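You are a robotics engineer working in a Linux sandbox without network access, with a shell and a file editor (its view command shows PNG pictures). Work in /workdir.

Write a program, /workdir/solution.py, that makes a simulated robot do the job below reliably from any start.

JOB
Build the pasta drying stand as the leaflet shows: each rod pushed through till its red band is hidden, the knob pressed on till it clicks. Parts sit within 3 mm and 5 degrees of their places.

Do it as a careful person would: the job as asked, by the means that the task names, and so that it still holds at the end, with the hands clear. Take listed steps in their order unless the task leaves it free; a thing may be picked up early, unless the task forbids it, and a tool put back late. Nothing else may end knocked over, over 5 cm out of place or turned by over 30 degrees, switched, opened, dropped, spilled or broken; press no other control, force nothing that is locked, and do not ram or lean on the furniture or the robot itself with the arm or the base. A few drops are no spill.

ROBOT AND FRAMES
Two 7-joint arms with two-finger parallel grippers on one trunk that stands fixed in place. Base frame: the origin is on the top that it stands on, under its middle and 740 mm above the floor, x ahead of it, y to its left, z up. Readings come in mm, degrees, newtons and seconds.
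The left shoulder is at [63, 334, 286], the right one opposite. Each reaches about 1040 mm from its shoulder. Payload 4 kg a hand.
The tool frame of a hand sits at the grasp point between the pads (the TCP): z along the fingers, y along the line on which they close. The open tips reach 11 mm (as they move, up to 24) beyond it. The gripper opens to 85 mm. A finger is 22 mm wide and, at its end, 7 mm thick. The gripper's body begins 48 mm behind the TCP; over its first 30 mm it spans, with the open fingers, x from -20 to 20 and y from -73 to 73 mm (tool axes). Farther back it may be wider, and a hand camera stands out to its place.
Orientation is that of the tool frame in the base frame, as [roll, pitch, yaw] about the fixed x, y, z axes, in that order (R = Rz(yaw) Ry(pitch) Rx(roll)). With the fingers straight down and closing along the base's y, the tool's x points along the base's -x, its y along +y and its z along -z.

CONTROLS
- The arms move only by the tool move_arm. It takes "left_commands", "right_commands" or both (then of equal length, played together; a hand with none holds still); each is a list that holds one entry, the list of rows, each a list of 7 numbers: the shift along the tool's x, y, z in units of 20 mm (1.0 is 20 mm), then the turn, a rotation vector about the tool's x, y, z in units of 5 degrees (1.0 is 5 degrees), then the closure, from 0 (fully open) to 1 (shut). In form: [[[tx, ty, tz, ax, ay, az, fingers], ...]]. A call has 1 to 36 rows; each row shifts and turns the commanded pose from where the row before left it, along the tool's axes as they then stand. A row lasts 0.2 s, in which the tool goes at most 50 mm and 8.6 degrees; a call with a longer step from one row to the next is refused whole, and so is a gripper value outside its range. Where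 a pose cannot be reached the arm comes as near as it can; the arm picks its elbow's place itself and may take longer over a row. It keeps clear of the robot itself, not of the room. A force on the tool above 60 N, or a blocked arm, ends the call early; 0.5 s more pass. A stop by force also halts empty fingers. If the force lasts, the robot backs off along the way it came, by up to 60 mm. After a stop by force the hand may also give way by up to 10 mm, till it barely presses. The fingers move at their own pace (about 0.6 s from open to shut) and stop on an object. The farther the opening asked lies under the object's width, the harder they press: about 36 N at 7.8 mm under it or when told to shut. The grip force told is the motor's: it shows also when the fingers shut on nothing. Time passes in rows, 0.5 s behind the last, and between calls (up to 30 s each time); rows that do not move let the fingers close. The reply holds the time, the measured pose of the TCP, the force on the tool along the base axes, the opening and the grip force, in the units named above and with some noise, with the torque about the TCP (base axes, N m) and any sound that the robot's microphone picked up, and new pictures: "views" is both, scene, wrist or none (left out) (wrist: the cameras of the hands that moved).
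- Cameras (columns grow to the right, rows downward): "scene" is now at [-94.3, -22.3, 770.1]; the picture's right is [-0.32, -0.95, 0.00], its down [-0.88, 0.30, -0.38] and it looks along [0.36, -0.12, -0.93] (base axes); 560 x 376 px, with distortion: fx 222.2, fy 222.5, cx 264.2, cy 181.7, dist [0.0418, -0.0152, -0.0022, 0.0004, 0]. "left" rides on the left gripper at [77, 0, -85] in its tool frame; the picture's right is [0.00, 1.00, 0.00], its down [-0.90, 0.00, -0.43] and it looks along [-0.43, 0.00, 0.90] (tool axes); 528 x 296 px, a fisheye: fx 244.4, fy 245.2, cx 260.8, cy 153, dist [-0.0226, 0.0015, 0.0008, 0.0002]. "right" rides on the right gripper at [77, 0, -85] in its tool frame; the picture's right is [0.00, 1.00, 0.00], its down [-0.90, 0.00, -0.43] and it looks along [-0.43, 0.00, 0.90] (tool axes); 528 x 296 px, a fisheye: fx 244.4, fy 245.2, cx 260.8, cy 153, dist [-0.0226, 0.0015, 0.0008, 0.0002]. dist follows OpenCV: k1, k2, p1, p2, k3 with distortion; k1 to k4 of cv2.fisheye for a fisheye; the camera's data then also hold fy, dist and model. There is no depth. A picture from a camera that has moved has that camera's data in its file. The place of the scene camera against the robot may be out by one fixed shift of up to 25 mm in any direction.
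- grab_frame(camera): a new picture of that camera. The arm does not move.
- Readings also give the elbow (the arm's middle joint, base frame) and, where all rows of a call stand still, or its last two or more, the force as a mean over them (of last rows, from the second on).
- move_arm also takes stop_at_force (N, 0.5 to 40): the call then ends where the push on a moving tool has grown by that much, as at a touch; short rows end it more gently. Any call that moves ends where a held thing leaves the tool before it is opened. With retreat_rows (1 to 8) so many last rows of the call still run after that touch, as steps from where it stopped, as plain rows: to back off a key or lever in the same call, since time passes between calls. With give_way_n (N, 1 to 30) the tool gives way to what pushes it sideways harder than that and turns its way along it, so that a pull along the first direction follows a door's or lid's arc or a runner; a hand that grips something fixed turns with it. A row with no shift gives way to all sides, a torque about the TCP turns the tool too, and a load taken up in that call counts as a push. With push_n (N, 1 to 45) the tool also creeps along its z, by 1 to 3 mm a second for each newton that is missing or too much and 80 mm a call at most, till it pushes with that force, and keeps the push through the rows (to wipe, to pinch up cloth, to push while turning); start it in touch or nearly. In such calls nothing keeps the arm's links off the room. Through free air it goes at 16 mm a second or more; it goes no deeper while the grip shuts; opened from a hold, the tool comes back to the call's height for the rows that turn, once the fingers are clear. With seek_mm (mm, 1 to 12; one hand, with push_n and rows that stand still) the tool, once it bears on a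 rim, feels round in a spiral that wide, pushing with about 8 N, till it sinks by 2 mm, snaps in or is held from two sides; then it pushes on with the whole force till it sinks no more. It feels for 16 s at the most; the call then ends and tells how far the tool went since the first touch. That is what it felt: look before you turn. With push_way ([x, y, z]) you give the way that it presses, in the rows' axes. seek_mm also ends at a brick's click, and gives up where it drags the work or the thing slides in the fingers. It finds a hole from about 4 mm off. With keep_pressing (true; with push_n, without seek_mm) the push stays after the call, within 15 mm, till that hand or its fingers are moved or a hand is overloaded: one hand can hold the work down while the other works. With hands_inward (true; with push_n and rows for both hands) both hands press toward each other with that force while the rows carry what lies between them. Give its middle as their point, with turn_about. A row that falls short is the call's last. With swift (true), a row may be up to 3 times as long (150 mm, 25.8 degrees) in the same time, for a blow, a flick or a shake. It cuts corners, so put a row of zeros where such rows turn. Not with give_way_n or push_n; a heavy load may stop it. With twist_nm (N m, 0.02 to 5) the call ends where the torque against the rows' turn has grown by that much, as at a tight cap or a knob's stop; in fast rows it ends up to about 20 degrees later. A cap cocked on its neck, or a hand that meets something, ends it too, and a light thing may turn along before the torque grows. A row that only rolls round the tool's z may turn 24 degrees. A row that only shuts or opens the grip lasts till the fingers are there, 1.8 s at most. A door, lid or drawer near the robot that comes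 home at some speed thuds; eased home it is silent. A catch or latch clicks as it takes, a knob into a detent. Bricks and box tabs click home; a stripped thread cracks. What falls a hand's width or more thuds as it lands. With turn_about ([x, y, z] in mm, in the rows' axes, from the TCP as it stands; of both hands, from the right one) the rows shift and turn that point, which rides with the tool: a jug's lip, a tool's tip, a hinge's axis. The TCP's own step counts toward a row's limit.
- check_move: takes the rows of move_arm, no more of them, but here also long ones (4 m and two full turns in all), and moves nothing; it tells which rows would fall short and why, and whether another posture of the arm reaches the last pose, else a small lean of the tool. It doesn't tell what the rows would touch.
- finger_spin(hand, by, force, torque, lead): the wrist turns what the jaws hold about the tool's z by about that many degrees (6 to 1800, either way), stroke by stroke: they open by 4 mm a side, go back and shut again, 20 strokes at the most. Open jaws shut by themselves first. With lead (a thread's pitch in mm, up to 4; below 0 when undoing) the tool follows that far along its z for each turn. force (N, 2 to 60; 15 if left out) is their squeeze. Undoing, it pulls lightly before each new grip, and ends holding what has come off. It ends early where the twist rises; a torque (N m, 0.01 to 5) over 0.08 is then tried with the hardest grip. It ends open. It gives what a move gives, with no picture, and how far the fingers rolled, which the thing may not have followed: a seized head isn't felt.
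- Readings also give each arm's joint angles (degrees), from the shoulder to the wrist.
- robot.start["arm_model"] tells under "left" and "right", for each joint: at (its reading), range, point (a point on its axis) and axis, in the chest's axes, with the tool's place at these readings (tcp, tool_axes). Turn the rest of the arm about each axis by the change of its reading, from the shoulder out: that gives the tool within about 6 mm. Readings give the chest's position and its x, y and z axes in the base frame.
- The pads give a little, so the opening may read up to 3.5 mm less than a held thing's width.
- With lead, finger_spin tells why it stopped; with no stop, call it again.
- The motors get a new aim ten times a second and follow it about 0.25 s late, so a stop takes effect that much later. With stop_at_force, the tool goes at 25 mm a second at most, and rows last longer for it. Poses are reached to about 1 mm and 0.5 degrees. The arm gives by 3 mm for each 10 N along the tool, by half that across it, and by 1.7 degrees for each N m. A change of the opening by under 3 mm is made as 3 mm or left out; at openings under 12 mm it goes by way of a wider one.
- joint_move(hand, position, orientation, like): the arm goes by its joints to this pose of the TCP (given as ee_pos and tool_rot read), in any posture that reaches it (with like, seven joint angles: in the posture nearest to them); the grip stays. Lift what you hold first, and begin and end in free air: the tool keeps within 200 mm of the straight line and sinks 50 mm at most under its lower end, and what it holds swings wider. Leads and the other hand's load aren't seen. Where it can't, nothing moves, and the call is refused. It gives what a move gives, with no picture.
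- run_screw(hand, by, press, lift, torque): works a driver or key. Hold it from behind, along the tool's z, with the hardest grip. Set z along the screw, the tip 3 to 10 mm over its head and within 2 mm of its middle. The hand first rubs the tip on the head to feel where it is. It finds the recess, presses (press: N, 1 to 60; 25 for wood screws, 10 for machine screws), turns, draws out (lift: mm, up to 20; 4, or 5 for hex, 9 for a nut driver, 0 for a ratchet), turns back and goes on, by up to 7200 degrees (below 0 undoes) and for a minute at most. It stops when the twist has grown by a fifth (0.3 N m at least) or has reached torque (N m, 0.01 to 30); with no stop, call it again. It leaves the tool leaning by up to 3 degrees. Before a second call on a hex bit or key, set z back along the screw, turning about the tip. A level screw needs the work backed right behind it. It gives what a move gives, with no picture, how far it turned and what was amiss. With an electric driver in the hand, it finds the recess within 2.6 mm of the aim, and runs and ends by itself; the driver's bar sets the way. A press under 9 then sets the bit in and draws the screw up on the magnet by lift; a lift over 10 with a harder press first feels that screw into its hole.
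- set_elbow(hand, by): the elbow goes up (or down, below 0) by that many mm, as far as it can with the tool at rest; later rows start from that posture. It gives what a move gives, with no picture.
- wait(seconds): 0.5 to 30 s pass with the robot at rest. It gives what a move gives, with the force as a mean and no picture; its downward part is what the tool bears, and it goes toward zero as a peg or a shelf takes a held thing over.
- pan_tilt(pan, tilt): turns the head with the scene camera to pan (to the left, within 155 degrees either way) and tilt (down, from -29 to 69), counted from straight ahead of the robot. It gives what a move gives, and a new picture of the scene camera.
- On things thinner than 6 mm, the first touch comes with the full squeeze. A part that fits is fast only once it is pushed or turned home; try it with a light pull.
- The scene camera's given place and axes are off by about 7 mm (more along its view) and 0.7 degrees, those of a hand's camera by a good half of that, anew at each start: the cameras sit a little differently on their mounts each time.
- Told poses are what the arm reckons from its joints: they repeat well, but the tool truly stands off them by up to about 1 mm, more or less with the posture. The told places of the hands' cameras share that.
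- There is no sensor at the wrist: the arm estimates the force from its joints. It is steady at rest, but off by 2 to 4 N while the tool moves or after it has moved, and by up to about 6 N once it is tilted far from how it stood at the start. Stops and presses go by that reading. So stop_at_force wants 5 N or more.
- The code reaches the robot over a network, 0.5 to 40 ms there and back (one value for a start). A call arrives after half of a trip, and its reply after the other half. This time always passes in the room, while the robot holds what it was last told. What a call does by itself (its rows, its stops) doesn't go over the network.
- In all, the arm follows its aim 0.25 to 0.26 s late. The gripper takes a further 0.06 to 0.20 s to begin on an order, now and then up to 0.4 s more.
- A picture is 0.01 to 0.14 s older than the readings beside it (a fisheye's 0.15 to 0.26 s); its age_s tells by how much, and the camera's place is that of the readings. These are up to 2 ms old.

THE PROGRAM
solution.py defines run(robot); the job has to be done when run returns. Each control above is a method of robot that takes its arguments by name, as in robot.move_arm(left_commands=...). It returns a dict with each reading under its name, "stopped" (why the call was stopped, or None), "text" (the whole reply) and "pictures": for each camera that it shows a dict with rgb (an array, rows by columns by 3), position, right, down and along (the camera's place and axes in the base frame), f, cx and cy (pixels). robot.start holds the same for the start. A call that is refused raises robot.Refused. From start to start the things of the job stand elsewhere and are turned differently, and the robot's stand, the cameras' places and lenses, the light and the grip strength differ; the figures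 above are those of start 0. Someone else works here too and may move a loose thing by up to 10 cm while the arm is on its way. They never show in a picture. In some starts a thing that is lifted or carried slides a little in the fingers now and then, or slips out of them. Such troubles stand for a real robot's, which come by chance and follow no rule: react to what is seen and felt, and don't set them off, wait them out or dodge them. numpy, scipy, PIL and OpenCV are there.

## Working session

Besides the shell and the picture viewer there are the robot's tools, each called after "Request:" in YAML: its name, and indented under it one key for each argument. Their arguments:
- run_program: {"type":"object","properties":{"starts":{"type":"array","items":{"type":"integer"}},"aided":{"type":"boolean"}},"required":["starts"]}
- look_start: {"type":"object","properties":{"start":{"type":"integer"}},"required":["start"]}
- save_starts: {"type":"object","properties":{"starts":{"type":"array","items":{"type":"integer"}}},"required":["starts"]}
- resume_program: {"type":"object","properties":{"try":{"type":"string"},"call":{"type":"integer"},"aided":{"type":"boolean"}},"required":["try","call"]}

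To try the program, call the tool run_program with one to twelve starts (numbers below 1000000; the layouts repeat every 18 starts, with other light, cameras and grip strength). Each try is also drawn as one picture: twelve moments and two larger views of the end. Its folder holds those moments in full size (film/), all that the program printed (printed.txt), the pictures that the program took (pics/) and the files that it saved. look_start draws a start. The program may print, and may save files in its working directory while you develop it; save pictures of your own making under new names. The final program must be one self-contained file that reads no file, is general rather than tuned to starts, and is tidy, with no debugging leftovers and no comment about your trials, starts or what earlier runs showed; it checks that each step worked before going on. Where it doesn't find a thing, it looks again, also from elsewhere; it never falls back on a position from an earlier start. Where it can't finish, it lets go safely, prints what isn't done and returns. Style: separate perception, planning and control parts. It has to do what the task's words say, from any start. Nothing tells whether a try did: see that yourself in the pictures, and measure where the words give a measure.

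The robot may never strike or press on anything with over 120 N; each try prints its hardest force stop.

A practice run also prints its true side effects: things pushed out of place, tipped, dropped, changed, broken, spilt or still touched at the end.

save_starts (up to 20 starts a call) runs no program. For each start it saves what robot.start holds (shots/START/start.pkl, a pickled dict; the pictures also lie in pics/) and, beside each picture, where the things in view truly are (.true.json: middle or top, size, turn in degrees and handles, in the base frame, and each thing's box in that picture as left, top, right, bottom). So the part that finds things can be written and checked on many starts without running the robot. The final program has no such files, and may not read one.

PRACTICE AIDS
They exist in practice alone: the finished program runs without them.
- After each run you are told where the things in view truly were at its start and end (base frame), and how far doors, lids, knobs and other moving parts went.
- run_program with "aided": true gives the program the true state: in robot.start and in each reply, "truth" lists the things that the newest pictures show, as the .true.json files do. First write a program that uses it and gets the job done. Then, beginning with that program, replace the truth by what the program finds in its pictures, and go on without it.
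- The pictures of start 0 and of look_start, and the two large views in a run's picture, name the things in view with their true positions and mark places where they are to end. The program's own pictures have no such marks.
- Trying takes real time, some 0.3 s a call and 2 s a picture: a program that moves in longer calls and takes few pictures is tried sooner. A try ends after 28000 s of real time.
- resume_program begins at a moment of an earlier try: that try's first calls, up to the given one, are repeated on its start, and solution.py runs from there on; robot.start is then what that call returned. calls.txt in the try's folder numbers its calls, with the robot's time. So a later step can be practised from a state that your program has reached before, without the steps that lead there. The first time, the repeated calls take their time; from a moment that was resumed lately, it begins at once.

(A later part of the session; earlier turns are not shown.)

```bash
cd /workdir && cat src/f_plan.py
```

```text
# =============================================================================
# Planning: what is known
# =============================================================================

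HOVER = 90.0            # how far back from a grip the hand takes its last look
LIFT = 65.0             # how far a part is lifted before it is carried off
SWEEP = 140.0           # radius that the feet need when the stand is turned
CANOPY = 235.0          # radius within which the stand's rods hinder an upright hand
HOLD_OPENING = 58.0     # of the hand that comes to steady the post

HALF_TURN = pose(axes=rotation(180 * Z))
UPPER_ON_LOWER = pose(axes=rotation(90 * Z))
POST_ON_LOWER = pose(Bar.HEIGHT * Z)
KNOB_ON_POST = pose((Post.LENGTH + Knob.DEPTH) * Z)


class World:
    """What is known of the table and the parts."""

    def __init__(self, hands):
        self.hands = hands
        self.ground = Ground()
        self.loose = []         # parts that lie about or are being carried
        self.built = []         # parts of the stand, in the leaflet's order
        self.site = None        # where the stand is built
        self.tried = []         # tool poses of the grips tried in the present step

    def all_of(self, kind):
        return [part for part in self.loose + self.built if isinstance(part, kind)]

    def the(self, kind):
        if not self.all_of(kind):
            raise Trouble(f"the {kind.name} cannot be found")
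        return self.all_of(kind)[0]

    def loose_ones(self, kind):
        parts = [part for part in self.loose if isinstance(part, kind)]
        if not parts:
            raise Trouble(f"a {kind.name} is missing")
        return parts

    def add(self, part):
        """Notes that a part now belongs to the stand."""
        self.loose.remove(part)
        self.built.append(part)

    def move_stand(self, member, place):
        motion = place @ inverse(member.pose)
        for part in self.built:
            part.pose = motion @ part.pose

    def settle_stand(self):
        """Notes that the stand, with no hand on it, is upright and has its parts in place."""
        post = self.the(Post)
        lower = frame(post.pose[:3, 3] * [1, 1, 0], Z, post.pose[:3, 0])
        upright = lower @ POST_ON_LOWER
        places = [lower, lower @ UPPER_ON_LOWER, upright, *(upright @ hole for hole in Post.holes),
                  upright @ KNOB_ON_POST]
        for part, place in zip(self.built, places):
            part.pose = place
        post.filled = min(len(self.built) - 3, len(Post.holes))

    def capsules(self, without=()):
        """Capsules that cover the parts which no hand carries."""
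        return np.vstack([np.zeros((0, 7))] + [part.capsules_at(part.pose) for part in self.loose + self.built
                                               if not part.carrier and part not in without])

    def space(self, hand, opening=None, without=(), alone=False):
        """The space of a hand; alone leaves out the other arm, which can be moved away."""
        other = next(other for other in self.hands if other is not hand)
        spheres = other.column() if alone and not other.busy else other.spheres()
        capsules = [self.capsules(without), np.hstack([spheres[:, :3], spheres])]
        if other.part:
            capsules.append(other.part.capsules_at(other.pose @ other.part.pose))
        load = hand.part.capsules_at(hand.part.pose) if hand.part and hand.part not in without else ()
        return Space(hand.chain, np.vstack(capsules), self.ground,
                     hand.opening if opening is None else opening, load)

    def room_map(self, without=()):
        """How far each cell of the table is from anything."""
        return np.minimum(self.ground.to_border, Raster.distance(Raster.under(self.capsules(without))))


# =============================================================================
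# Planning: grips
# =============================================================================

def backed(tool, distance):
    return tool @ pose(-distance * Z)


def picking(tool):
    """The tool's poses before, at and after a grip."""
    raised = shifted(tool, 30 * Z)
    return backed(tool, HOVER), tool, raised, backed(raised, LIFT - 30)


def placing(tool):
    """The tool's poses before, at and after setting a part down."""
    return shifted(tool, LIFT * Z), tool, backed(tool, 60)


class Grip:
    """A way to take hold of a part that lies on the table."""

    def __init__(self, part, point, along, lean, roll, depths, openings, cost):
        """The fingers close across along, the camera's side; they lean toward it and roll round it.

        depths are the least and the best length of finger beyond the point.
        """
        tool = frame(point, -Z, along)
        tool = turned(tool, roll * tool[:3, 0], point) @ pose(axes=rotation(-lean * Y))
        corners = [(x, side * (opening / 2 + rim), finger_reach(opening))
                   for x in (-8, 8) for side in (-1, 1) for rim in (0, 6)
                   for opening in (part.width, max(openings))]
        tool = backed(tool, finger_reach(part.width) - depths[1])
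        rise = max(0.0, (apply(tool, corners)[:, 2].min() - 1.3) / tool[2, 2])
        self.possible = depths[1] - rise >= depths[0]
        self.hold = inverse(backed(tool, rise)) @ part.pose     # the part in the tool frame
        self.part, self.openings, self.cost = part, openings, cost + 0.5 * rise
        self.opening = self.posture = None

    @property
    def tool(self):
        return self.tool_for(self.part.pose)

    def tool_for(self, place):
        return place @ inverse(self.hold)


def bar_grips(bar, offsets):
    """offsets maps the distance from the bar's middle, on the camera's side, to a cost."""
    for (offset, cost), way, lean in itertools.product(offsets.items(), (1, -1), (0, 12, -12, 24, -24)):
        along = way * bar.pose[:3, 0]
        yield Grip(bar, bar.centre + offset * along, along, lean, 0, (6, 11), (74, 66, 60),
                   cost + 0.6 * abs(lean))


def post_grips(post, ways=(1,)):
    """The camera is on the side of the holes for way 1, and of the tenon for way -1."""
    for height, way, lean, roll in itertools.product((135, 115, 155), ways, (0, 12, -12, 24),
                                                     (0, 12, -12, 24, -24)):
        yield Grip(post, apply(post.pose, height * Z), way * post.pose[:3, 2], lean, roll, (10, 19),
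                   (62, 54, 48), 0.15 * abs(height - 135) + 0.3 * abs(lean) + 0.4 * abs(roll))


def rod_grips(rod, offsets):
    """offsets maps the distance from the rod's middle, on the camera's side, to a cost."""
    for (offset, cost), way, lean in itertools.product(offsets.items(), (1, -1), (0, 12, -12, 24)):
        along = way * rod.pose[:3, 2]
        yield Grip(rod, rod.centre + offset * along, along, lean, 0, (3.5, 8.5), (36, 29, 22),
                   cost + 0.8 * abs(lean))


def knob_grips(knob, turns):
    """turns are the angles between the camera's side and the knob's top."""
    top = knob.pose[:3, 2]
    for turn, lean, roll in itertools.product(turns, (20, 10, 0, 28, -12, -22), (0, 12, -12, 22, -22)):
        way = 1 if abs(turn) < 90 else -1
        yield Grip(knob, knob.centre, heading(azimuth_of(top) + turn), way * lean, roll, (8, 14),
                   (60, 52, 44), 0.3 * abs(lean - 15) + 0.6 * abs(roll) + 0.05 * abs(turn))


def assembly_grips(part):
    """The grips with which a part can be put into the stand."""
    if isinstance(part, Bar):
        return bar_grips(part, {-44: 0, -62: 5, 44: 30 if isinstance(part, UpperBar) else 2})
    if isinstance(part, Rod):
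        return rod_grips(part, {128: 0, 115: 6})
    return post_grips(part) if isinstance(part, Post) else knob_grips(part, (0, 180))


def carrying_grips(part):
    """The grips with which a part can be moved about the table."""
    if isinstance(part, Bar):
        return bar_grips(part, {-44: 0, 44: 2, -70: 6, 70: 8})
    if isinstance(part, Rod):
        return rod_grips(part, {-45: 0, 45: 3, 85: 6, -85: 6, 125: 9})
    return post_grips(part, (1, -1)) if isinstance(part, Post) else knob_grips(part, (0, 180, 40, -40, 140, -140))


def fingers_fit(world, hand, grip, tool, without):
    """The widest of a grip's openings with which the hand can come to the tool pose, or None."""
    tools = [backed(tool, back) for back in (0, 12, 30, 55)]
    for margin in (5.0, 1.5):
        for opening in grip.openings:
            space = world.space(hand, opening, without, alone=True)
            if space.hand_gap(tools, table=False).min() > margin:
                return opening
    return None


def reach_for(world, hand, grip):
    """Whether this hand can take the grip; if so, its opening and posture are noted."""
    tool = grip.tool
    grip.opening = fingers_fit(world, hand, grip, tool, [grip.part])
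    space = world.space(hand, OPEN, [grip.part], alone=True)
    path = picking(tool)
    if grip.opening is None or space.hand_gap([path[0], path[-1]]).min() < 10:
        return False
    grip.posture = space.posture_for(path, hand.joints)
    return grip.posture is not None


def reach_down(world, hand, grip, place):
    """Whether the hand can set its part down at this place."""
    tool = grip.tool_for(place)
    if next(hand.chain.postures(tool), None) is None:
        return False
    touched = [grip.part] + [part for part in world.built if isinstance(part, Post)]
    space = world.space(hand, without=[grip.part], alone=True)
    if fingers_fit(world, hand, grip, tool, touched) is None:
        return False
    posture = space.posture_for(placing(tool), grip.posture)
    return posture is not None and hand.chain.room(posture) > 7


def plan_carry(world, hands, grips, places=(None,)):
    """The cheapest hand, grip and place for a part, or None; the best places come first."""
    options = []
    for hand, grip in itertools.product(hands, list(grips)):
        first = next(hand.chain.postures(grip.tool), None) if grip.possible else None
        if first is not None:
            strain = (0.04 * abs(first[6]) + 0.3 * max(0, 25 - hand.chain.room(first))
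                      + 0.1 * max(0, 45 - abs(first[3])))
            tried = sum(far < 25 and turn < 18 for far, turn in
                        (separation(grip.tool, tool) for tool in world.tried))
            options.append((grip.cost + strain + 8 * tried, hand, grip))
    for _, hand, grip in sorted(options, key=lambda option: option[0])[:70]:
        if reach_for(world, hand, grip):
            for place in places:
                if place is None or reach_down(world, hand, grip, place):
                    return hand, grip, place
    return None


# =============================================================================
# Planning: places
# =============================================================================

def choose_site(world):
    """The middle of the stand: within reach of both arms, with as little to clear away as can be."""
    left, right = (np.linalg.norm(Raster.places - hand.chain.shoulder[:2], axis=-1)
                   for hand in world.hands)
    ahead = Raster.places[..., 0]
    cost = 0.08 * np.abs(left - 1.45 * right) + 0.06 * np.abs(ahead - 310)
    cost += 2.0 * np.maximum(SWEEP + 12 - world.ground.to_border, 0)
    cost += 30.0 * np.maximum(SWEEP - world.ground.to_border, 0)
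    cost += 3.0 * (np.maximum(left - 600, 0) + np.maximum(350 - left, 0) + np.maximum(right - 480, 0)
                   + np.maximum(260 - right, 0) + np.maximum(240 - ahead, 0))
    for part in world.loose:
        gap = Raster.distance(Raster.under(part.capsules_at(part.pose)))
        if isinstance(part, (Rod, Knob)):
            cost += 30 * (gap < keep_off(part) + 3)
        elif isinstance(part, UpperBar):
            cost += 0.4 * np.maximum(100 - gap, 0)
    return np.r_[Raster.places[np.unravel_index(cost.argmin(), cost.shape)], 0.0]


def keep_off(part):
    """How far from the stand's middle a waiting part has to lie."""
    return CANOPY - Knob.RADIUS if isinstance(part, Knob) else SWEEP + 4


def gap_to_site(world, part):
    capsules = part.capsules_at(part.pose)
    return (segment_distances(world.site, capsules[:, :3], capsules[:, 3:6]) - capsules[:, 6]).min()


def footprint_room(room, part, places):
    """How much room a part would have at each of these poses."""
    spheres = spheres_along(part.capsules, 0.4)
    places = np.asarray(places)
    centres = spheres[:, :3] @ places[:, :3, :3].transpose(0, 2, 1) + places[:, None, :3, 3]
    return (Raster.at(room, centres) - spheres[:, 3]).min(1)


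def lower_bar_places(world, bar):
    """Poses of the lower bar at the site that suit the post's hand and leave room for the upper bar."""
    best = azimuth_of(world.site - world.hands[0].chain.shoulder) + 32
    places = np.array([frame(world.site, Z, heading(best + turn + half))
                       for turn in (0, -10, 10, -20, 20, -30) for half in (0, 180)])
    upper = world.the(UpperBar)
    fits = ((footprint_room(world.room_map([bar]), bar, places) > 6)
            & (footprint_room(world.room_map([bar, upper]), bar, places @ UPPER_ON_LOWER) > 3))
    return list(places[fits])


def assembly_places(world, part):
    """The poses in the stand that a part may take."""
    if isinstance(part, LowerBar):
        return lower_bar_places(world, part)
    if isinstance(part, Knob):
        seat = world.the(Post).pose @ KNOB_ON_POST
        return [seat @ pose(axes=rotation(turn * Z)) for turn in range(0, 360, 15)]
    seat = world.the(LowerBar).pose @ (UPPER_ON_LOWER if isinstance(part, UpperBar) else POST_ON_LOWER)
    return [seat, seat @ HALF_TURN]


def plan_assembly(world, parts):
    """Hand, grip and place for putting one of these like parts into the stand, or None."""
    grips = [grip for part in parts for grip in assembly_grips(part)]
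    if isinstance(parts[0], Rod):
        for grip in grips:      # the rods next to the stand go first, before its fan grows over them
            grip.cost += 0.06 * min(gap_to_site(world, grip.part), 600)
        return plan_carry(world, world.hands[1:], grips)
    return plan_carry(world, world.hands, grips, assembly_places(world, parts[0]))


def lying_flat(part):
    """The part's pose when it lies on the bare table at the origin, turned as it is now."""
    if isinstance(part, Bar):
        return frame((0, 0, 0), Z, part.pose[:3, 0])
    axis = part.pose[:3, 2]
    if abs(axis[2]) > 0.8:
        return frame(Knob.DEPTH * Z, Z, part.pose[:3, 0])
    flat = frame((0, 0, 0), axis * [1, 1, 0], part.pose[:3, 0])
    return shifted(flat, part.width / 2 * Z - apply(flat, part.middle))


def spare_places(world, part):
    """Free places on the table, off the stand's site, where a part can wait; the best first."""
    from_site = np.linalg.norm(Raster.places - world.site[:2], axis=-1) - keep_off(part) + 6
    room = np.minimum(world.room_map([part]), from_site)
    cells = Raster.places[::4, ::4][room[::4, ::4] > part.width / 2 + 10]
    turns = np.arange(-180, 180, 45 if isinstance(part, Knob) else 10)
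    places = np.tile([pose(axes=rotation(turn * Z)) @ lying_flat(part) for turn in turns], (len(cells), 1, 1))
    places[:, :2, 3] += np.repeat(cells, len(turns), axis=0)
    clear = footprint_room(room, part, places)
    middles = np.repeat(cells, len(turns), axis=0)
    hands = world.hands[1:] if isinstance(part, Rod) else world.hands
    reach = np.min([np.abs(np.linalg.norm(middles - hand.chain.shoulder[:2], axis=1) - 370)
                    for hand in hands], axis=0)
    cost = (0.03 * np.linalg.norm(middles - part.centre[:2], axis=1) + 0.03 * np.abs(np.tile(turns, len(cells)))
            + np.maximum(28 - clear, 0) + 0.15 * np.maximum(reach - 130, 0)
            + 0.3 * np.maximum(170 - middles[:, 0], 0)
            + 0.4 * np.maximum(70 - Raster.at(Raster.distance(~world.ground.top), middles), 0))
    chosen = []
    for place in places[clear > 9][np.argsort(cost[clear > 9])[:4000]]:
        if all(far > 45 or turn > 35 for far, turn in (separation(place, other) for other in chosen)):
            chosen.append(place)
            yield place


def stand_to_come(world):
    """The post and its fan of rods, as they will stand at the end."""
    last = azimuth_of(Post.holes[-1][:3, 2])
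    post = Post(frame(world.site, Z, heading(entry_azimuth(world) - last)) @ POST_ON_LOWER)
    return [post, *(Rod(post.pose @ hole) for hole in Post.holes)]


def handy(world, part, place):
    """Whether the part can be taken from this place when its turn comes."""
    later, part = copy.copy(world), copy.copy(part)
    later.loose = [other for other in world.loose if other.pose is not part.pose] + [part]
    part.pose = place
    if isinstance(part, (Rod, Knob)):
        later.built = world.built[:2] + stand_to_come(world)
    grips = [grip for grip in assembly_grips(part) if grip.cost < 14]
    places = assembly_places(world, part) if isinstance(part, Post) and len(world.built) == 2 else (None,)
    return plan_carry(later, world.hands[1:] if isinstance(part, Rod) else world.hands, grips, places) is not None


def plan_aside(world, part):
    """Hand, grip and place for moving a part to where it is handy, or None."""
    places = (place for place in itertools.islice(spare_places(world, part), 80) if handy(world, part, place))
    for _ in range(5):
        plan = plan_carry(world, world.hands, carrying_grips(part), list(itertools.islice(places, 4)))
        if plan:
            return plan
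    return None


# =============================================================================
# Planning: viewpoints
# =============================================================================

# Survey views as eye, target and azimuth of the picture's top, for the left and the right hand.
SURVEY = ([((270, 130, 450), (220, 130, 0), -172), ((300, 290, 380), (260, 300, 0), -90),
           ((400, 230, 360), (270, 210, 0), 0)],
          [((270, -570, 450), (230, -570, 0), -178), ((330, -280, 380), (260, -230, 0), -90),
           ((400, -430, 360), (260, -430, 0), 0)])


def viewpoints(target, azimuths, elevations, distances):
    """Tool poses whose camera looks at the target, the likeliest first."""
    for distance, elevation, azimuth, roll in itertools.product(distances, elevations, azimuths,
                                                                (0, 180, 90, -90)):
        way = np.cos(np.radians(elevation)) * heading(azimuth) + np.sin(np.radians(elevation)) * Z
        yield camera_pose(target + distance * way, target, rotation(roll * way) @ -heading(azimuth))


def viewpoints_like(eye, target, azimuth):
    """The tool pose for a survey view, and others that can stand in for it."""
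    for rise, shift, turn in itertools.product((0, 80, 160), (0 * X, 90 * X, 90 * Y, -90 * Y), (0, 90, -90)):
        yield camera_pose(eye + rise * Z + shift, target, heading(azimuth + turn))


def rank_viewpoints(world, hand, tools, keenness):
    """The best few of these tool poses that are free; keenness weighs their order against the arm's way."""
    space = world.space(hand, alone=True)
    tools = np.array(list(tools)).reshape(-1, 4, 4)
    options = []
    for rank, tool in enumerate(tools[space.hand_gap(tools) > 22]):
        if len(options) > 3 and keenness * rank > min(cost for cost, _ in options):
            break
        q = next(hand.chain.postures(tool), None)
        if q is not None and space.limb_gap(q)[0] > 22:
            options.append((joint_distance(q, hand.joints) + 4 * max(0, 20 - hand.chain.room(q))
                            + keenness * rank, tool))
    return [tool for _, tool in sorted(options, key=lambda option: option[0])[:4]]


def parking_poses(hand):
    """Tool poses in which a hand is out of the other one's way."""
    for azimuth, reach, height in itertools.product((22, 42, 60), (440, 520), (240, 380)):
        way = heading(azimuth * np.sign(hand.chain.shoulder[1]))
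        yield frame(hand.chain.shoulder * [1, 1, 0] + reach * way + height * Z, -Z, way)


# =============================================================================
# Planning: threading the rods
# =============================================================================

def entry_azimuth(world):
    """The side of the stand from which the right hand pushes the rods in."""
    return azimuth_of(world.hands[1].chain.shoulder - world.site) + 75


def entry_side(seat, azimuth):
    """Of the two ways along a hole, the one nearer to this azimuth."""
    return seat[:3, 2] * np.sign(seat[:3, 2] @ heading(azimuth))


def post_holds(post, hole, exit_azimuth):
    """Tool poses that steady the post above a hole, with the camera on that hole; the best first."""
    options = []
    for aside, tilt, rise, back in itertools.product((45, 36, -45, -36, 27), (40, 46),
                                                     (45, 36, 27, 18), (6, 12)):
        if hole[2, 3] + rise < Post.LENGTH + 1:
            way = np.cos(np.radians(tilt)) * heading(exit_azimuth + aside) + np.sin(np.radians(tilt)) * Z
            tool = backed(frame(apply(post.pose, hole[:3, 3] + rise * Z), -way, -Z), back)
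            options.append((45 - abs(aside) + 12 * (aside < 0) + tilt - 0.4 * rise + 0.7 * back, tool))
    return [tool for _, tool in sorted(options, key=lambda option: option[0])]


def turn_needed(world, hole):
    """By how much the stand has to be turned for this hole to face the right hand."""
    return wrap(entry_azimuth(world) - azimuth_of((world.the(Post).pose @ hole)[:3, 2]), 180)


def choose_hold(world, hand, hole, turn):
    """Tool poses for taking the post and turning the stand, such that the rod's way stays free."""
    post = world.the(Post)
    seat, outward = apply(post.pose, hole[:3, 3]), heading(entry_azimuth(world) - turn)
    way = np.r_[seat + 330 * outward, seat - 160 * outward, Rod.RADIUS]
    stand = np.vstack([way, *(part.capsules_at(part.pose) for part in world.built if part is not post)])
    free = world.space(hand, HOLD_OPENING, without=world.built, alone=True)
    for tool in post_holds(post, hole, azimuth_of(-outward)):
        gaps = [Space(hand.chain, stand, world.ground, opening).hand_gap([tool, backed(tool, 25)]).min()
                for opening in (post.width, HOLD_OPENING)]
        path = [backed(tool, 55), tool, *(turned(tool, share * turn * Z, seat) for share in (0.5, 1))]
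        if (min(gaps) > 3.5 and free.hand_gap(path).min() > 25
                and free.posture_for(path, hand.joints) is not None):
            return path
    raise Trouble("the left hand finds no hold on the post")


def threaded(centre, outward, hold):
    """The tool pose, above a rod that is held like this, which has it at the centre, pointing outward."""
    in_hand = frame(hold[:3, 3], hold[:3, 2] * np.sign(hold[0, 2]), -Z)
    return frame(centre, outward, Z) @ inverse(in_hand)
```

```bash
cd /workdir && cat src/e_space.py dev.py && cat tmp/x2.py && cat t14.py
```

```text
# =============================================================================
# Planning: clearances and paths
# =============================================================================

CAMERA = frame([77, 0, -85], [-0.43, 0, 0.903], Y)     # in the tool frame
OPEN = 85.0
MAST = [(-10, 0, 0, -10, 0, 40, 60), (-70, 0, 105, 45, 0, 105, 36),
        (-10, 0, 60, -160, 0, 700, 30), (-160, 0, 750, -120, 0, 760, 95)]


def finger_reach(opening):
    """How far the finger tips stand beyond the TCP."""
    return float(np.interp(opening, [0, 25, 38, 51, 70, 85], [24.3, 23.8, 22.6, 20.8, 16.4, 11]))


def hand_spheres(opening):
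    """Rows of x, y, z, radius in the tool frame that cover a hand."""
    half, tip = opening / 2, finger_reach(opening)
    finger = [(x, half + 3.5, tip - back, 4) for x in (-7, 0, 7) for back in (4, 12)]
    finger += [(x, half + 7.5, tip - 18, 5.5) for x in (-4, 4)]
    finger += [(x, half + 8, tip - 26, 8) for x in (-4, 4)]
    finger += [(0, half + 12, tip - 44, 13), (0, 30 + 0.55 * half, -56, 19)]
    spheres = finger + [(x, -y, z, r) for x, y, z, r in finger]
    spheres += [(0, 0, -70, 24), (0, 22, -88, 30), (0, -22, -88, 30), (0, 0, -115, 42)]
    spheres += [(0, 0, z, 47) for z in (-160, -205, -255, -305)]
    spheres += [(84, y, -100, 22) for y in (-10, 10)] + [(55, 0, -120, 24)]
    return np.array(spheres, float)


def spheres_along(capsules, spacing=1.0):
    """Rows of x, y, z, radius that fill these capsules."""
    rows = []
    for capsule in np.asarray(capsules, float).reshape(-1, 7):
        start, end, radius = capsule[:3], capsule[3:6], capsule[6]
        count = 1 + int(np.ceil(np.linalg.norm(end - start) / (spacing * radius + 8)))
        rows += [(*point, radius) for point in np.linspace(start, end, count)]
    return np.array(rows).reshape(-1, 4)


def limb_spheres(chain, postures):
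    """Tool poses, and spheres that cover upper arm and forearm, for a stack of postures."""
    tools, points, _ = chain.forward(postures)
    shoulder, elbow, wrist = points[:, 1, None], points[:, 3, None], points[:, 5, None]
    share = np.linspace(0.2, 1, 6)[None, :, None]
    centres = np.concatenate([shoulder + share * (elbow - shoulder),
                              elbow + share * (wrist - elbow)], axis=1)
    return tools, centres, np.repeat([56.0, 48.0], 6)


def arm_spheres(chain, q, opening, behind=-np.inf):
    """Spheres that cover an arm, and its hand as far back along the tool as given."""
    hand = hand_spheres(opening)
    hand = hand[hand[:, 2] > behind]
    tools, centres, radii = limb_spheres(chain, q[None])
    return np.vstack([np.column_stack([apply(tools[0], hand[:, :3]), hand[:, 3]]),
                      np.column_stack([centres[0], radii])])


def sphere_gap(some, others):
    return (np.linalg.norm(some[:, None, :3] - others[:, :3], axis=-1) - some[:, 3:] - others[:, 3]).min()


class Space:
    """What one arm has to keep clear of."""

    def __init__(self, chain, capsules, ground, opening, load=()):
        self.chain = chain
        self.capsules = np.array([*MAST, *capsules], float)
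        self.column = np.array([[*chain.shoulder[:2], 0, *chain.shoulder, 56]])
        self.ground = ground
        self.carried = np.vstack([hand_spheres(opening), spheres_along(load)])

    def gaps(self, centres, radii, capsules):
        apart = segment_distances(centres, capsules[:, :3], capsules[:, 3:6]) - capsules[:, 6]
        return apart.min(-1) - radii

    def room_gaps(self, centres, radii):
        return np.minimum(self.gaps(centres, radii, self.capsules), self.ground.gaps(centres, radii))

    def carried_at(self, tools):
        tools = np.reshape(tools, (-1, 4, 4))
        return self.carried[:, :3] @ tools[:, :3, :3].transpose(0, 2, 1) + tools[:, None, :3, 3]

    def hand_gap(self, tools, table=True):
        """Clearance of the hand and its load at each tool pose."""
        centres, radii = self.carried_at(tools), self.carried[:, 3]
        gaps = np.minimum(self.room_gaps(centres, radii), self.gaps(centres, radii, self.column))
        height = centres[..., 2] - radii
        return np.minimum(gaps, height if table else np.where(radii > 10, height, np.inf)).min(1)

    def limb_gap(self, postures):
        _, centres, radii = limb_spheres(self.chain, np.reshape(postures, (-1, 7)))
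        return np.minimum(self.room_gaps(centres, radii), centres[..., 2] - radii).min(1)

    def gap(self, postures):
        postures = np.reshape(postures, (-1, 7))
        return np.minimum(self.hand_gap(self.chain.forward(postures)[0]), self.limb_gap(postures))

    def track(self, q, targets, agility=0.12):
        """The posture after straight moves through the targets, or None if the arm can't follow."""
        postures, here = [q], self.chain.forward(q)[0]
        for target in targets:
            far, turn = separation(here, target)
            steps = 1 + int(max(far / 40, turn / 10))
            for step in range(1, steps + 1):
                q = self.chain.follow(q, between(here, target, step / steps))
                if q is None or self.chain.room(q) < 1.5 or self.chain.agility(q) < agility:
                    return None
                postures.append(q)
            here = target
        return q if self.limb_gap(postures).min() > 8 else None

    def can_follow(self, q, targets):
        return self.track(q, targets) is not None

    def posture_for(self, targets, near):
        """A posture at the first target, like the given one, that can go on through the others."""
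        ranked = enumerate(itertools.islice(self.chain.postures(targets[0]), 7))
        ranked = sorted(ranked, key=lambda item: 10 * item[0] + joint_distance(item[1], near))
        return next((q for _, q in ranked if self.can_follow(q, targets[1:])), None)

    def path(self, start, goal):
        """Postures that lead from start to goal on straight lines of the joints, or None."""
        end_gaps = self.gap([start, goal])
        end_tools = self.chain.forward([start, goal])[0]

        def advance(a, b, margin):
            """How far the arm gets from a toward b: b itself if the way is free."""
            line = np.linspace(a, b, 2 + int(np.abs(a - b).max() / 2.5))
            tools = self.chain.forward(line)[0]
            needed = np.full(len(line), margin)
            for tool, gap in zip(end_tools, end_gaps):
                away = np.linalg.norm(tools[:, :3, 3] - tool[:3, 3], axis=1)
                needed = np.minimum(needed, gap - 4 + 0.15 * away)
            free = self.gap(line) > needed
            return b if free.all() else line[max(free.argmin() - 2, 0)]

        for margin, tries in ((30.0, 60), (14.0, 240)) if end_gaps[1] > 4 else ():
            route = join_trees(start, goal, itertools.islice(self.stations(start, goal), tries),
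                               functools.partial(advance, margin=margin))
            if route:
                return route
        return None

    def stations(self, start, goal):
        """Yields postures that a path may lead through: the likely ones first, then random ones."""
        yield goal
        for rise, outward, back in ((0, 0, 110), (110, 0, 0), (230, 0, 0), (60, 120, 0), (220, 120, 0)):
            for q in (start, goal):
                tool = self.chain.forward(q)[0]
                way = unit((tool[:3, 3] - self.chain.shoulder) * [1, 1, 0])
                q = self.chain.follow(q, shifted(tool, rise * Z + outward * way - back * tool[:3, 2]))
                if q is not None and self.chain.room(q) > 3:
                    yield q
        chance = np.random.default_rng(0)
        while True:
            q = start + chance.random() * (goal - start) + chance.normal(0, [22, 18, 12, 28, 22, 22, 45])
            x, y, z = self.chain.forward(q)[0][:3, 3]
            if self.chain.room(q) > 3 and q[1] > -15 and 40 < x < 680 and abs(y) < 830 and 90 < z < 640:
                yield q


def joint_distance(a, b):
    return np.linalg.norm((a - b) * [1, 1, 0.7, 1, 0.5, 0.7, 0.5], axis=-1)


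def join_trees(start, goal, stations, advance):
    """Grows a tree of routes from either end, toward one station after the other, till they meet."""
    trees = [[start]], [[goal]]
    for station in stations:
        branches = []
        for tree in trees:
            branch = min(tree, key=lambda branch: joint_distance(branch[-1], station))
            station = advance(branch[-1], aim := station)
            branches.append([*branch, station])
            tree.append(branches[-1])
        if station is aim:
            first, second = branches if branches[0][0] is start else branches[::-1]
            return straightened([*first, *second[-2::-1]], advance)
        trees = trees[::-1]
    return None


def straightened(route, advance):
    """The route without the stations that can be left out."""
    if len(route) < 3:
        return route
    onward = next((i for i in range(len(route) - 1, 1, -1) if advance(route[0], route[i]) is route[i]), 1)
    return [route[0], *straightened(route[onward:], advance)]


def camera_pose(eye, target, side):
    """The tool pose whose camera looks from eye at target; side points to the picture's top."""
    along = unit(np.subtract(target, eye))
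    return frame(eye, along, np.cross(along, side)) @ inverse(CAMERA)

import glob
_src=''.join(open(f).read() for f in sorted(glob.glob('/workdir/src/*.py')))
exec(compile(_src,'/workdir/tmp/all.py','exec'))
open('/workdir/tmp/all.py','w').write(_src)
import pickle,time
_out=[None]
import builtins
def print(*a,**k):
    if 'file' in k or 'runs' not in __import__('os').getcwd(): return builtins.print(*a,**k)
    _out[0]=_out[0] or open('log.txt','w'); builtins.print(*a,file=_out[0],flush=True)
    if str(a[0]).startswith(('At step','While','Not done','The ','LOST','INJECT')): builtins.print(*a)
def debug(*a): print(*[np.round(x,2) if isinstance(x,(float,np.floating,np.ndarray,tuple)) else x for x in a])
_log=[None]
def debug_reply(r):
    if 'runs' in __import__('os').getcwd():
        _log[0]=_log[0] or open('joints.txt','w')
        print(r['time'],r['left_ee_pos'],r['left_joint angles'],r['right_ee_pos'],r['right_joint angles'],r['left_gripper_width'],r['right_gripper_width'],(r['stopped'] or '')[:70],file=_log[0],flush=True)
        if r.get('truth'):
            t=r['truth']; t=t['things'] if isinstance(t,dict) else t
            with open('truth.txt','a') as f: print(__import__('json').dumps([r['time'],[[x['name'],x.get('centre'),x.get('yaw'),x.get('tilt')] for x in t]]),file=f)
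    for l in r['text'].split('\n'):
        if any(k in l.lower() for k in ('sound','click','thud','heard','crack')): print('  HEARD',l[:150],r['time'])
def d6(T): return np.r_[T[:3,3],rotation_vector(T[:3,:3])].round(2)
def sup(f,p): return ' '.join(f'{int(b)}/{int(a)}' for a,b in f.support[p] if a)
np.set_printoptions(precision=2,suppress=True,linewidth=170)
import sys,types,traceback
_m=types.ModuleType('sol'); _m.__dict__.update(globals()); sys.modules['sol']=_m
for _k,_v in list(globals().items()):
    if isinstance(_v,type) and _v.__module__ in (__name__,'builtins') and _v.__name__==_k and ('class '+_k) in _src: _v.__module__='sol'
def checkpoint(job,name):
    r=job.rig.robot; job.rig.robot=None; rd=job.rig.reading; job.rig.reading={k:v for k,v in rd.items() if k!='pictures'}
    pickle.dump(job,open(name+'.pkl','wb')); job.rig.robot=r
    print('== checkpoint',name,'time',rd['time'])
def restore(robot,path):
    job=pickle.load(open(path,'rb')); job.rig.robot=robot; return job

def debug_step(job):
    print('== step',len(job.world.built),'done at',job.rig.reading['time'],'cpu',round(time.process_time()))
    if len(job.world.built) in (2,3,12,13): _dump(job,f'step{len(job.world.built)}')
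_n=[0]
def _dump(job,name):
    r=job.rig.robot; job.rig.robot=None; rd=job.rig.reading; job.rig.reading={k:v for k,v in rd.items() if k!='pictures'}
    pickle.dump(job,open(name+'.pkl','wb')); job.rig.robot=r; job.rig.reading=rd
def debug_trouble(job):
    _n[0]+=1; print('== TROUBLE',_n[0],'at',job.rig.reading['time'])
    if _n[0]<7: _dump(job,f'trouble{_n[0]}')
exec(open('/workdir/dev.py').read())
import os
def run(robot):
    job=restore(robot,'/workdir/runs/026_start'+os.getcwd().split('start')[-1]+'/step13.pkl'); job.rig.reading=robot.start
    w=job.world; c=w.the(Post).pose[:3,3]*[1,1,0]+231*Z; views=[]
    for hand in job.hands:
        hand.set_opening(OPEN,0); a=azimuth_of(hand.chain.shoulder-c)
        for el,d,az in ((80,340,(0,40,-40,90,-90,180)),(62,340,(60,90,45)),(62,340,(-60,-90,-45)),(62,340,(180,150,-150))):
            v=job.look(hand,viewpoints(c,a+np.array(az),(el,),(d,d+40)),1.0)
            builtins.print(hand.side,el,v and (v.eye-c).round(),job.rig.reading['time'])
            if v: views.append(v)
    job.views=views; _dump(job,'insp')
exec(open('ov.py').read())
TR={'029_start110':[2.2,-0.3,2.0,3.2,0,1.4,0.2,2.0,0.9],'028_start120':[-1.4,-1.9,-1.0,1.3,-2.8,0,1.0,0,0.8],'030_start115':[0,-2.2,0,0.3,2.8,0.9,0,1.0,0.9]}
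for d,tr in TR.items():
    job=restore(None,f'runs/{d}/insp.pkl'); w=job.world; print(d,'\n          ',np.array(tr))
    for ids in ([0],[1],[2],[3],[4],[5],[6],[0,3],[1,4],[3,4,5],range(7)):
        rods=[copy.copy(r) for r in w.all_of(Rod)]
        fit=Fit({r:[3,3,.3,.4,.4,1.5] for r in rods},[job.views[i] for i in ids],6.,among=[*rods,w.the(Post),w.the(Knob)])
        s=np.array([np.sign(r.pose[:3,2]@heading(entry_azimuth(w)+180-20*(8-i))) for i,r in enumerate(rods)])
        print(f'{str(list(ids))[:10]:10}',(rod_offsets(rods)*s).round(1),[int(fit.support[r][TIP,1]) for r in rods])
```

```bash
cd /workdir && cat src/c3_find.py && cat fake.py
```

```text
# =============================================================================
# Perception: finding things on the table
# =============================================================================

BASES = [(62, y, 0, 62, y, 0, 52) for y in (-333, 333)] + [(-10, 0, 0, 20, 0, 0, 60)]


class Raster:
    """A grid of cells over the table and its surroundings."""

    CELL = 3.0
    ORIGIN = np.array([-240.0, -990.0])
    SHAPE = (300, 610)
    places = ORIGIN + CELL * np.moveaxis(np.indices(SHAPE), 0, -1)

    @classmethod
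    def at(cls, image, points):
        cells = np.moveaxis((np.asarray(points)[..., :2] - cls.ORIGIN) / cls.CELL, -1, 0)
        values = ndimage.map_coordinates(image, cells.reshape(2, -1), order=1, mode="nearest")
        return values.reshape(cells.shape[1:])

    @classmethod
    def distance(cls, mask):
        """How far each cell is from the mask."""
        if not mask.any():
            return np.full(cls.SHAPE, 1e3, np.float32)
        return cls.CELL * cv2.distanceTransform(np.uint8(~mask), cv2.DIST_L2, 5)

    @classmethod
    def grown(cls, mask, by):
        return cls.distance(mask) <= by if by > 0 else cls.distance(~mask) > -by

    @classmethod
    def under(cls, capsules, margin=0.0):
        """The cells under these capsules."""
        mask = np.zeros(cls.SHAPE, np.uint8)
        for capsule in np.reshape(capsules, (-1, 7)):
            ends = [np.round((capsule[i:i + 2] - cls.ORIGIN) / cls.CELL)[::-1].astype(int)
                    for i in (0, 3)]
            cv2.line(mask, *ends, 1, max(1, round(2 * (capsule[6] + margin) / cls.CELL)))
        return mask > 0


def from_above(view, height):
    """Pixels of the raster's cells at this height, and how well the view shows each."""
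    points = np.insert(Raster.places, 2, height, axis=-1)
    pixels, rays = view.project(points), view.eye - points
    steepness = rays[..., 2] / np.linalg.norm(rays, axis=-1)
    return pixels, view.sample(view.clear, pixels) * (steepness > 0.42) * steepness ** 8


def mosaic(views, material, height):
    """A material's map at this height, from the steepest views; and which cells were seen."""
    total, weight = np.zeros((2, *Raster.SHAPE))
    for view in views:
        pixels, quality = from_above(view, height)
        total += quality * view.sample(getattr(view, material), pixels)
        weight += quality
    return np.float32(total / (weight + 1e-9)), weight > 0


class Ground:
    """The table: where it is, what is bare, and where something bulky stands."""

    def __init__(self, views=()):
        self.to_upright = Raster.distance(Raster.places[..., 0] < 80)
        self.to_fixture = np.zeros(Raster.SHAPE, np.float32)
        if views:
            self.find_table(views)

    def find_table(self, views):
        self.bare = np.zeros(Raster.SHAPE, bool)
        for view in views:
            pixels, quality = from_above(view, 4.0)
            self.bare |= (quality > 0) & (view.sample(view.table, pixels) > 0.6)
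        wide = Raster.grown(Raster.grown(self.bare, -8), 8)
        labels, _ = ndimage.label(Raster.grown(wide, 30))
        wide &= labels == np.bincount(labels[wide]).argmax()
        hull = cv2.convexHull(np.argwhere(wide)[:, ::-1].astype(np.int32))
        self.top = cv2.fillConvexPoly(np.zeros(Raster.SHAPE, np.uint8), hull, 1) > 0
        self.bulky = Raster.grown(Raster.grown(~self.bare, -75), 75)
        self.area = self.top & ~self.bulky
        front = Raster.places[self.top][:, 0].max()
        upright = self.bulky & (Raster.places[..., 0] < front - 60) & ~Raster.under(BASES, 45)
        self.to_upright = Raster.distance(Raster.grown(Raster.grown(upright, -30), 30))

    def find_fixtures(self, views, parts):
        """Marks the brown rack and cradle, which the parts hide in places."""
        brown = (mosaic(views, "brown", 15.0)[0] > 0.5) & Raster.grown(self.area, -9)
        brown &= ~Raster.under(BASES, 15)
        for part in parts:
            brown &= ~Raster.under(part.capsules_at(part.pose), 1 if isinstance(part, (Rod, Post)) else 9)
        brown = ndimage.binary_opening(brown, np.ones((2, 2)))
        labels, count = ndimage.label(Raster.grown(brown, 24))
        fixtures = np.zeros(Raster.SHAPE, np.uint8)
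        for label in range(1, count + 1):
            cells = np.argwhere(brown & (labels == label))
            if len(cells) >= 10:
                cv2.fillConvexPoly(fixtures, cv2.convexHull(np.int32(cells[:, ::-1])), 1)
        self.to_fixture = Raster.distance(fixtures > 0)
        cradle = [part.capsules_at(part.pose)[0] for part in parts if isinstance(part, Post)]
        self.to_border = Raster.distance((fixtures > 0) | ~self.area | Raster.under(BASES)
                                         | Raster.under(cradle, 8))

    def gaps(self, centres, radii):
        """How far spheres are from the fixtures and from anything upright."""
        return np.minimum(*(np.hypot(Raster.at(beside, centres), np.maximum(centres[..., 2] - top, 0))
                            for beside, top in ((self.to_fixture, 26), (self.to_upright, 285)))) - radii


def template_peaks(image, ground, length, width, count):
    """Centres and azimuths of the places that look most like a strip of this size."""
    half = int((length / 2 + 15) / Raster.CELL)
    offsets = Raster.CELL * (np.moveaxis(np.indices((2 * half + 1,) * 2), 0, -1) - half)
    azimuths = np.arange(0, 180, 3)
    scores = []
    for azimuth in azimuths:
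        along, across = (np.abs(offsets @ heading(azimuth + turn)[:2]) for turn in (0, 90))
        body = (along < length / 2 - 3) & (across < width / 2 - 2)
        flank = (along < length / 2) & (np.abs(across - width / 2 - 7) < 4)
        tip = (np.abs(along - length / 2 - 9) < 5) & (across < width / 2)
        kernel = body / body.sum() - 0.5 * flank / flank.sum() - 0.2 * tip / tip.sum()
        scores.append(cv2.filter2D(image, -1, np.float32(kernel), borderType=cv2.BORDER_CONSTANT))
    best, turns = np.max(scores, axis=0) * ground.area, azimuths[np.argmax(scores, axis=0)]
    for _ in range(count):
        for cell in peaks_of(best, 0.4, 0, 1):
            centre, run = np.r_[Raster.places[cell], 0], heading(turns[cell]) * length / 2
            best[Raster.under([[*centre - run, *centre + run, 28]])] = 0
            yield Raster.places[cell], turns[cell]


def peaks_of(scores, least, spacing, count):
    scores = scores.copy()
    for _ in range(count):
        cell = np.unravel_index(scores.argmax(), scores.shape)
        if scores[cell] < least:
            return
        yield cell
        scores[np.linalg.norm(Raster.places - Raster.places[cell], axis=-1) < spacing] = 0


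def looks(views, material, points):
    """A material's mean over sets of points (the last axis but one) in the views that show them."""
    total = weight = 0
    for view in views:
        pixels = view.project(points)
        seen = view.sample(view.clear, pixels) * (200 / np.linalg.norm(points - view.eye, axis=-1)) ** 4
        image = view.rgb[..., 1].copy() if material == "light" else getattr(view, material)
        total, weight = total + (seen * view.sample(image, pixels)).sum(-1), weight + seen.sum(-1)
    return total / (weight + 1e-6)


def best_views(views, point, count=3):
    """The nearest views that show this point."""
    showing = [view for view in views if view.sample(view.clear, view.project(point[None]))[0] > 0.5
               and view.eye[2] - point[2] > 0.4 * np.linalg.norm(view.eye - point)]
    return sorted(showing, key=lambda view: np.linalg.norm(view.eye - point))[:count]


def best_guess(guesses, slack, views, kinds, least, reach=7.0):
    """The guess whose outline fits best, after its fit, or None."""
    rated = []
    for part in guesses:
        near = best_views(views, part.centre)
        if near:
            fit = Fit({part: slack}, near, reach)
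            part.rating = sum(weight * fit.share(part, kind) for kind, weight in kinds.items())
            rated.append(part)
    best = max(rated, key=lambda part: part.rating, default=None)
    return best if best and best.rating > least else None


def find_bars(views, ground):
    wood = mosaic(views, "wood", 24.0)[0] * ground.area
    found = []
    for centre, azimuth in template_peaks(wood, ground, Bar.LENGTH, Bar.WIDTH, 4):
        guesses = [kind(frame([*centre, 0], Z, heading(azimuth))) for kind in (LowerBar, UpperBar)]
        found.append(best_guess(guesses, FLAT, views, {RIM: 0.5, HOLLOW: 0.5}, 0.45))
    found = sorted(filter(None, found), key=lambda bar: bar.rating)
    return list({type(bar): bar for bar in found}.values())


def rolled_to_holes(post, views):
    """Turns a post about its axis until its holes lie on the dark spots in the views."""
    rolls = np.arange(0, 180, 3)
    darkness = np.zeros(len(rolls))
    mouths = np.array([(hole[:3, 3], way * hole[:3, 2]) for hole in Post.holes for way in (-1, 1)])
    for view in views:
        place = view.tools[post.carrier] @ post.pose if post.carrier else post.pose
        axes = np.array([mouths[:, 1] @ (place[:3, :3] @ rotation(roll * Z)).T for roll in rolls])
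        points = apply(place, mouths[:, 0]) + (Post.RADIUS - 1) * axes
        pixels = view.project(points)
        weights = ramp((unit(view.eye - points) * axes).sum(-1), 0.5, 0.9)
        weights *= view.sample(view.clear, pixels)
        light = view.sample(view.rgb, pixels)[..., 1]
        if weights.sum() > 0:
            darkness += (weights * (np.average(light, weights=weights) - light)).sum(1)
    post.pose = post.pose @ pose(axes=rotation(rolls[darkness.argmax()] * Z))
    return post


def find_post(views, ground):
    wood = mosaic(views, "wood", 27.0)[0] * ground.area
    guesses = []
    for centre, azimuth in template_peaks(wood, ground, 330, 2 * Post.RADIUS, 3):
        for axis in (heading(azimuth), -heading(azimuth)):
            post = Post(frame([*centre, 27] - axis * 138, axis, Z))
            near = best_views(views, post.centre)
            if near:
                Fit({post: LYING}, near, 12.0)
                guesses.append(rolled_to_holes(post, near))
    weights = {RIM: 0.3, HOLLOW: 0.35, TIP: 0.35}
    post = best_guess(guesses, [5, 5, 4, 5, 5, 5], views, weights, 0.4, 6.0)
    return [post] if post else []


def find_rods(views, ground):
    """Each rod is found by its red band, from which its wood runs out both ways."""
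    azimuths = np.arange(0, 180, 1.5)
    reaches = np.r_[-140:-24:8, 28:144:8]
    lines = np.array([reaches[:, None] * heading(azimuth) for azimuth in azimuths])
    aside = np.array([12 * heading(azimuth + 90) for azimuth in azimuths])[:, None]
    rods, spots = [], []
    for view in views:
        pixels, quality = from_above(view, 12.0)
        redness = ndimage.gaussian_filter(view.sample(view.red, pixels), 1.5)
        for cell in peaks_of(redness * (quality > 0.06) * Raster.grown(ground.area, -6), 0.4, 21, 14):
            spots.append((-quality[cell], len(spots), view, np.r_[Raster.places[cell], 12.0]))
    for _, _, view, spot in sorted(spots):
        sight = unit(spot - view.eye)
        if any(np.linalg.norm(np.cross(apply(rod.pose, np.outer((-20, -10, 0, 10, 20), Z)) - spot,
                                       sight), axis=1).min() < 12 for rod in rods):
            continue
        stripe = (looks([view], "wood", spot + lines) - 0.25 * looks([view], "wood", spot + lines + aside)
                  - 0.25 * looks([view], "wood", spot + lines - aside))
        if stripe.max() < 0.4:
            continue
        axis = heading(azimuths[stripe.argmax()])
        along = np.arange(-40, 41, 2.0)
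        paint = view.sample(view.red, view.project(spot + along[:, None] * axis)) + 1e-6
        spot = spot + np.average(along, weights=paint) * axis
        guesses = [Rod(frame(spot + sight * (height - 12) / sight[2], axis, Z)) for height in (6, 18)]
        rod = best_guess(guesses, LYING, views, {RIM: 0.8, BAND: 0.2}, 0.33, 5.0)
        rods += [rod] if rod and 2 < rod.centre[2] < 40 else []
    distinct = []
    for rod in sorted(rods, key=lambda rod: -rod.rating):
        if all(np.linalg.norm((rod.centre - other.centre)[:2]) > 11 for other in distinct):
            distinct.append(rod)
    return distinct


def find_knob(views, ground):
    brown = mosaic(views, "brown", Knob.RADIUS)[0]
    table = mosaic(views, "table", Knob.RADIUS)[0]
    radii = Raster.CELL * np.hypot(*(np.indices((23, 23)) - 11))
    core, halo = np.float32(radii < 15), np.float32(np.abs(radii - 27) < 4)
    scores = (cv2.filter2D(brown, -1, core / core.sum() - 0.7 * halo / halo.sum())
              + 0.2 * cv2.filter2D(table, -1, halo / halo.sum() - core / core.sum()))
    guesses = []
    for cell in peaks_of(scores * Raster.grown(ground.area, -6), 0.35, 30, 4):
        centre = np.r_[Raster.places[cell], Knob.RADIUS]
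        guesses += [Knob(frame(centre + 3 * axis, axis, Z)) for axis in ring(8)]
    knob = best_guess(guesses, [5, 5, 0.5, 6, 6, 25], views, {BROWN: 1.0}, 0.5, 5.0)
    return [knob] if knob else []


FINDERS = {LowerBar: find_bars, UpperBar: find_bars, Post: find_post, Rod: find_rods, Knob: find_knob}


def resting_slack(part):
    return FLAT if isinstance(part, Bar) else LYING


def held_slack(part):
    """How far a carried part may have moved, in the tool's axes."""
    return {Post: [4, 1, 3, 6, 4, 1], Rod: [3, 1.2, 3, 1, 3, 0.5],
            Knob: [2, 0.7, 2, 8, 8, 8]}.get(type(part), GRIPPED)


def marks_of(part):
    """The kinds of edge that fix a part lengthwise."""
    return {Rod: [TIP, BAND], Knob: [BROWN]}.get(type(part), [HOLLOW])


def recognised(fit, part):
    """Whether enough of a part's outline was found, with its marks if they are in view."""
    hidden_marks = fit.support[part][marks_of(part), 0].sum() < 5
    return fit.share(part) > 0.4 and (hidden_marks or fit.share(part, *marks_of(part)) > 0.28)


def find_parts(views, ground, kinds=FINDERS):
    finders = dict.fromkeys(FINDERS[kind] for kind in kinds)
    return [part for finder in finders for part in finder(views, ground) if type(part) in kinds]


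def calibrate(views):
    """Finds the cameras' mounts from overlapping views of the parts."""
    for reach in (14.0, 7.0, 4.0):
        kinds = [kind for kind in FINDERS if reach < 10 or kind is not Rod]
        parts = find_parts(views, Ground(views), kinds)
        for view in views:
            view.camera.certainty = Camera.UNKNOWN
        if parts:
            Fit({part: resting_slack(part) for part in parts}, views, reach, calibrate=6)
# kinematic stand-in for the robot: tests planning and control flow, with perfect perception
src=open('/workdir/dev.py').read(); exec(src)
VERB=False
class Refused(Exception): pass
class FakeRobot:
    Refused=Refused
    def __init__(s,n):
        s.start=pickle.load(open(f'shots/{n}/start.pkl','rb')); s.r={k:v for k,v in s.start.items() if k!='pictures'}
        s.ch={k:Chain(s.start,k) for k in ('left','right')}; s.q={k:np.array(s.start[k+'_joint angles'],float) for k in s.ch}
        s.T={k:s.ch[k].forward(s.q[k])[0] for k in s.ch}; s.w={k:85. for k in s.ch}; s.t=0; s.calls=0; s.pics=0; s.swings=0; s.job=None; s.low=[]
        s.start=s.reply()
    def reply(s,stopped=None):
        r=dict(s.r); s.calls+=1
        for k in s.ch:
            r[k+'_ee_pos']=s.T[k][:3,3]; r[k+'_tool_rot']=roll_pitch_yaw(s.T[k][:3,:3]); r[k+'_joint angles']=s.q[k]; r[k+'_gripper_width']=s.w[k]
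        r['stopped']=stopped; r['text']=''; r['time']=round(s.t,1); return r
    def move_arm(s,**k):
        side='left' if 'left_commands' in k else 'right'; stopped=None
        for row in k[side+'_commands'][0]:
            assert np.linalg.norm(row[:3])<=2.5 and np.linalg.norm(row[3:6])<=1.72,row
            T=s.T[side]@pose(np.array(row[:3])*20,rotation(np.array(row[3:6])*5)); q=s.ch[side].follow(s.q[side],T)
            if q is None or s.ch[side].room(q)<0: stopped='short'; break
            s.T[side],s.q[side]=T,q; s.t+=0.2; s.w[side]=85*(1-row[6])
        s.t+=0.5; r=s.reply(stopped)
        if k.get('stop_at_force',0)>20: r['text']='heard: snap'
        return r
    def joint_move(s,hand,position,orientation,like):
        T=pose(position,Rotation.from_euler('xyz',orientation,degrees=True).as_matrix()); q=s.ch[hand].follow(np.array(like),T)
        s.t+=np.abs(q-s.q[hand]).max()/20+0.5; s.T[hand],s.q[hand]=T,q; s.swings+=1; return s.reply()
class FakeFit:
    def __init__(s,slack,views,*a,**k): s.parts=list(slack); s.support={p:np.full((5,2),20.) for p in slack}
    def share(s,*a): return 0.9
def fake_picture(h):
    h.rig.robot.pics+=1; return types.SimpleNamespace(eye=(h.pose@CAMERA)[:3,3],tools={x.side:x.pose for x in h.rig.hands},camera=h.camera)
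Fit=FakeFit; Hand.picture=fake_picture; Hand.holds=lambda s,p: True
try_pivots=lambda *a:None; band_showing=lambda *a:None; best_views=lambda v,*a:v
def _sq(s,p): s.set_opening(p.width,4)
Hand.squeeze=_sq
debug_step=lambda j:None
def debug_trouble(j):
    if VERB: traceback.print_exc()
_debug=debug
def debug(*a):
    if VERB or a[0] in ('site','aside') or a[0]=='take' and (a[1]!='rod' or a[4]>8): _debug('  ',*a)
def fake_job(n):
    R=FakeRobot(n); job=Builder(R); w=job.world
    P,g=pickle.load(open(f'tmp/world{n}.pkl','rb'))
    def survey():
        job.overview(); w.ground.__dict__.update(g); w.loose=[globals()[k](T) for k,T in P]
        w.ground.to_border=Raster.distance((w.ground.to_fixture==0)|~w.ground.area|Raster.under(BASES)|Raster.under(w.the(Post).capsules_at(w.the(Post).pose)[0],8))
    job.survey=survey; job.search=job.overview
    return job
if __name__=='__main__':
  VERB='-v' in sys.argv
  for n in [int(a) for a in sys.argv[1:] if a!='-v']:
    job=fake_job(n); t0=time.time(); print('LAYOUT',n); job.build(); job.finish(); R=job.rig.robot
    print('  time',round(R.t),'calls',R.calls,'pics',R.pics,'swings',R.swings,'cpu',round(time.time()-t0))
```

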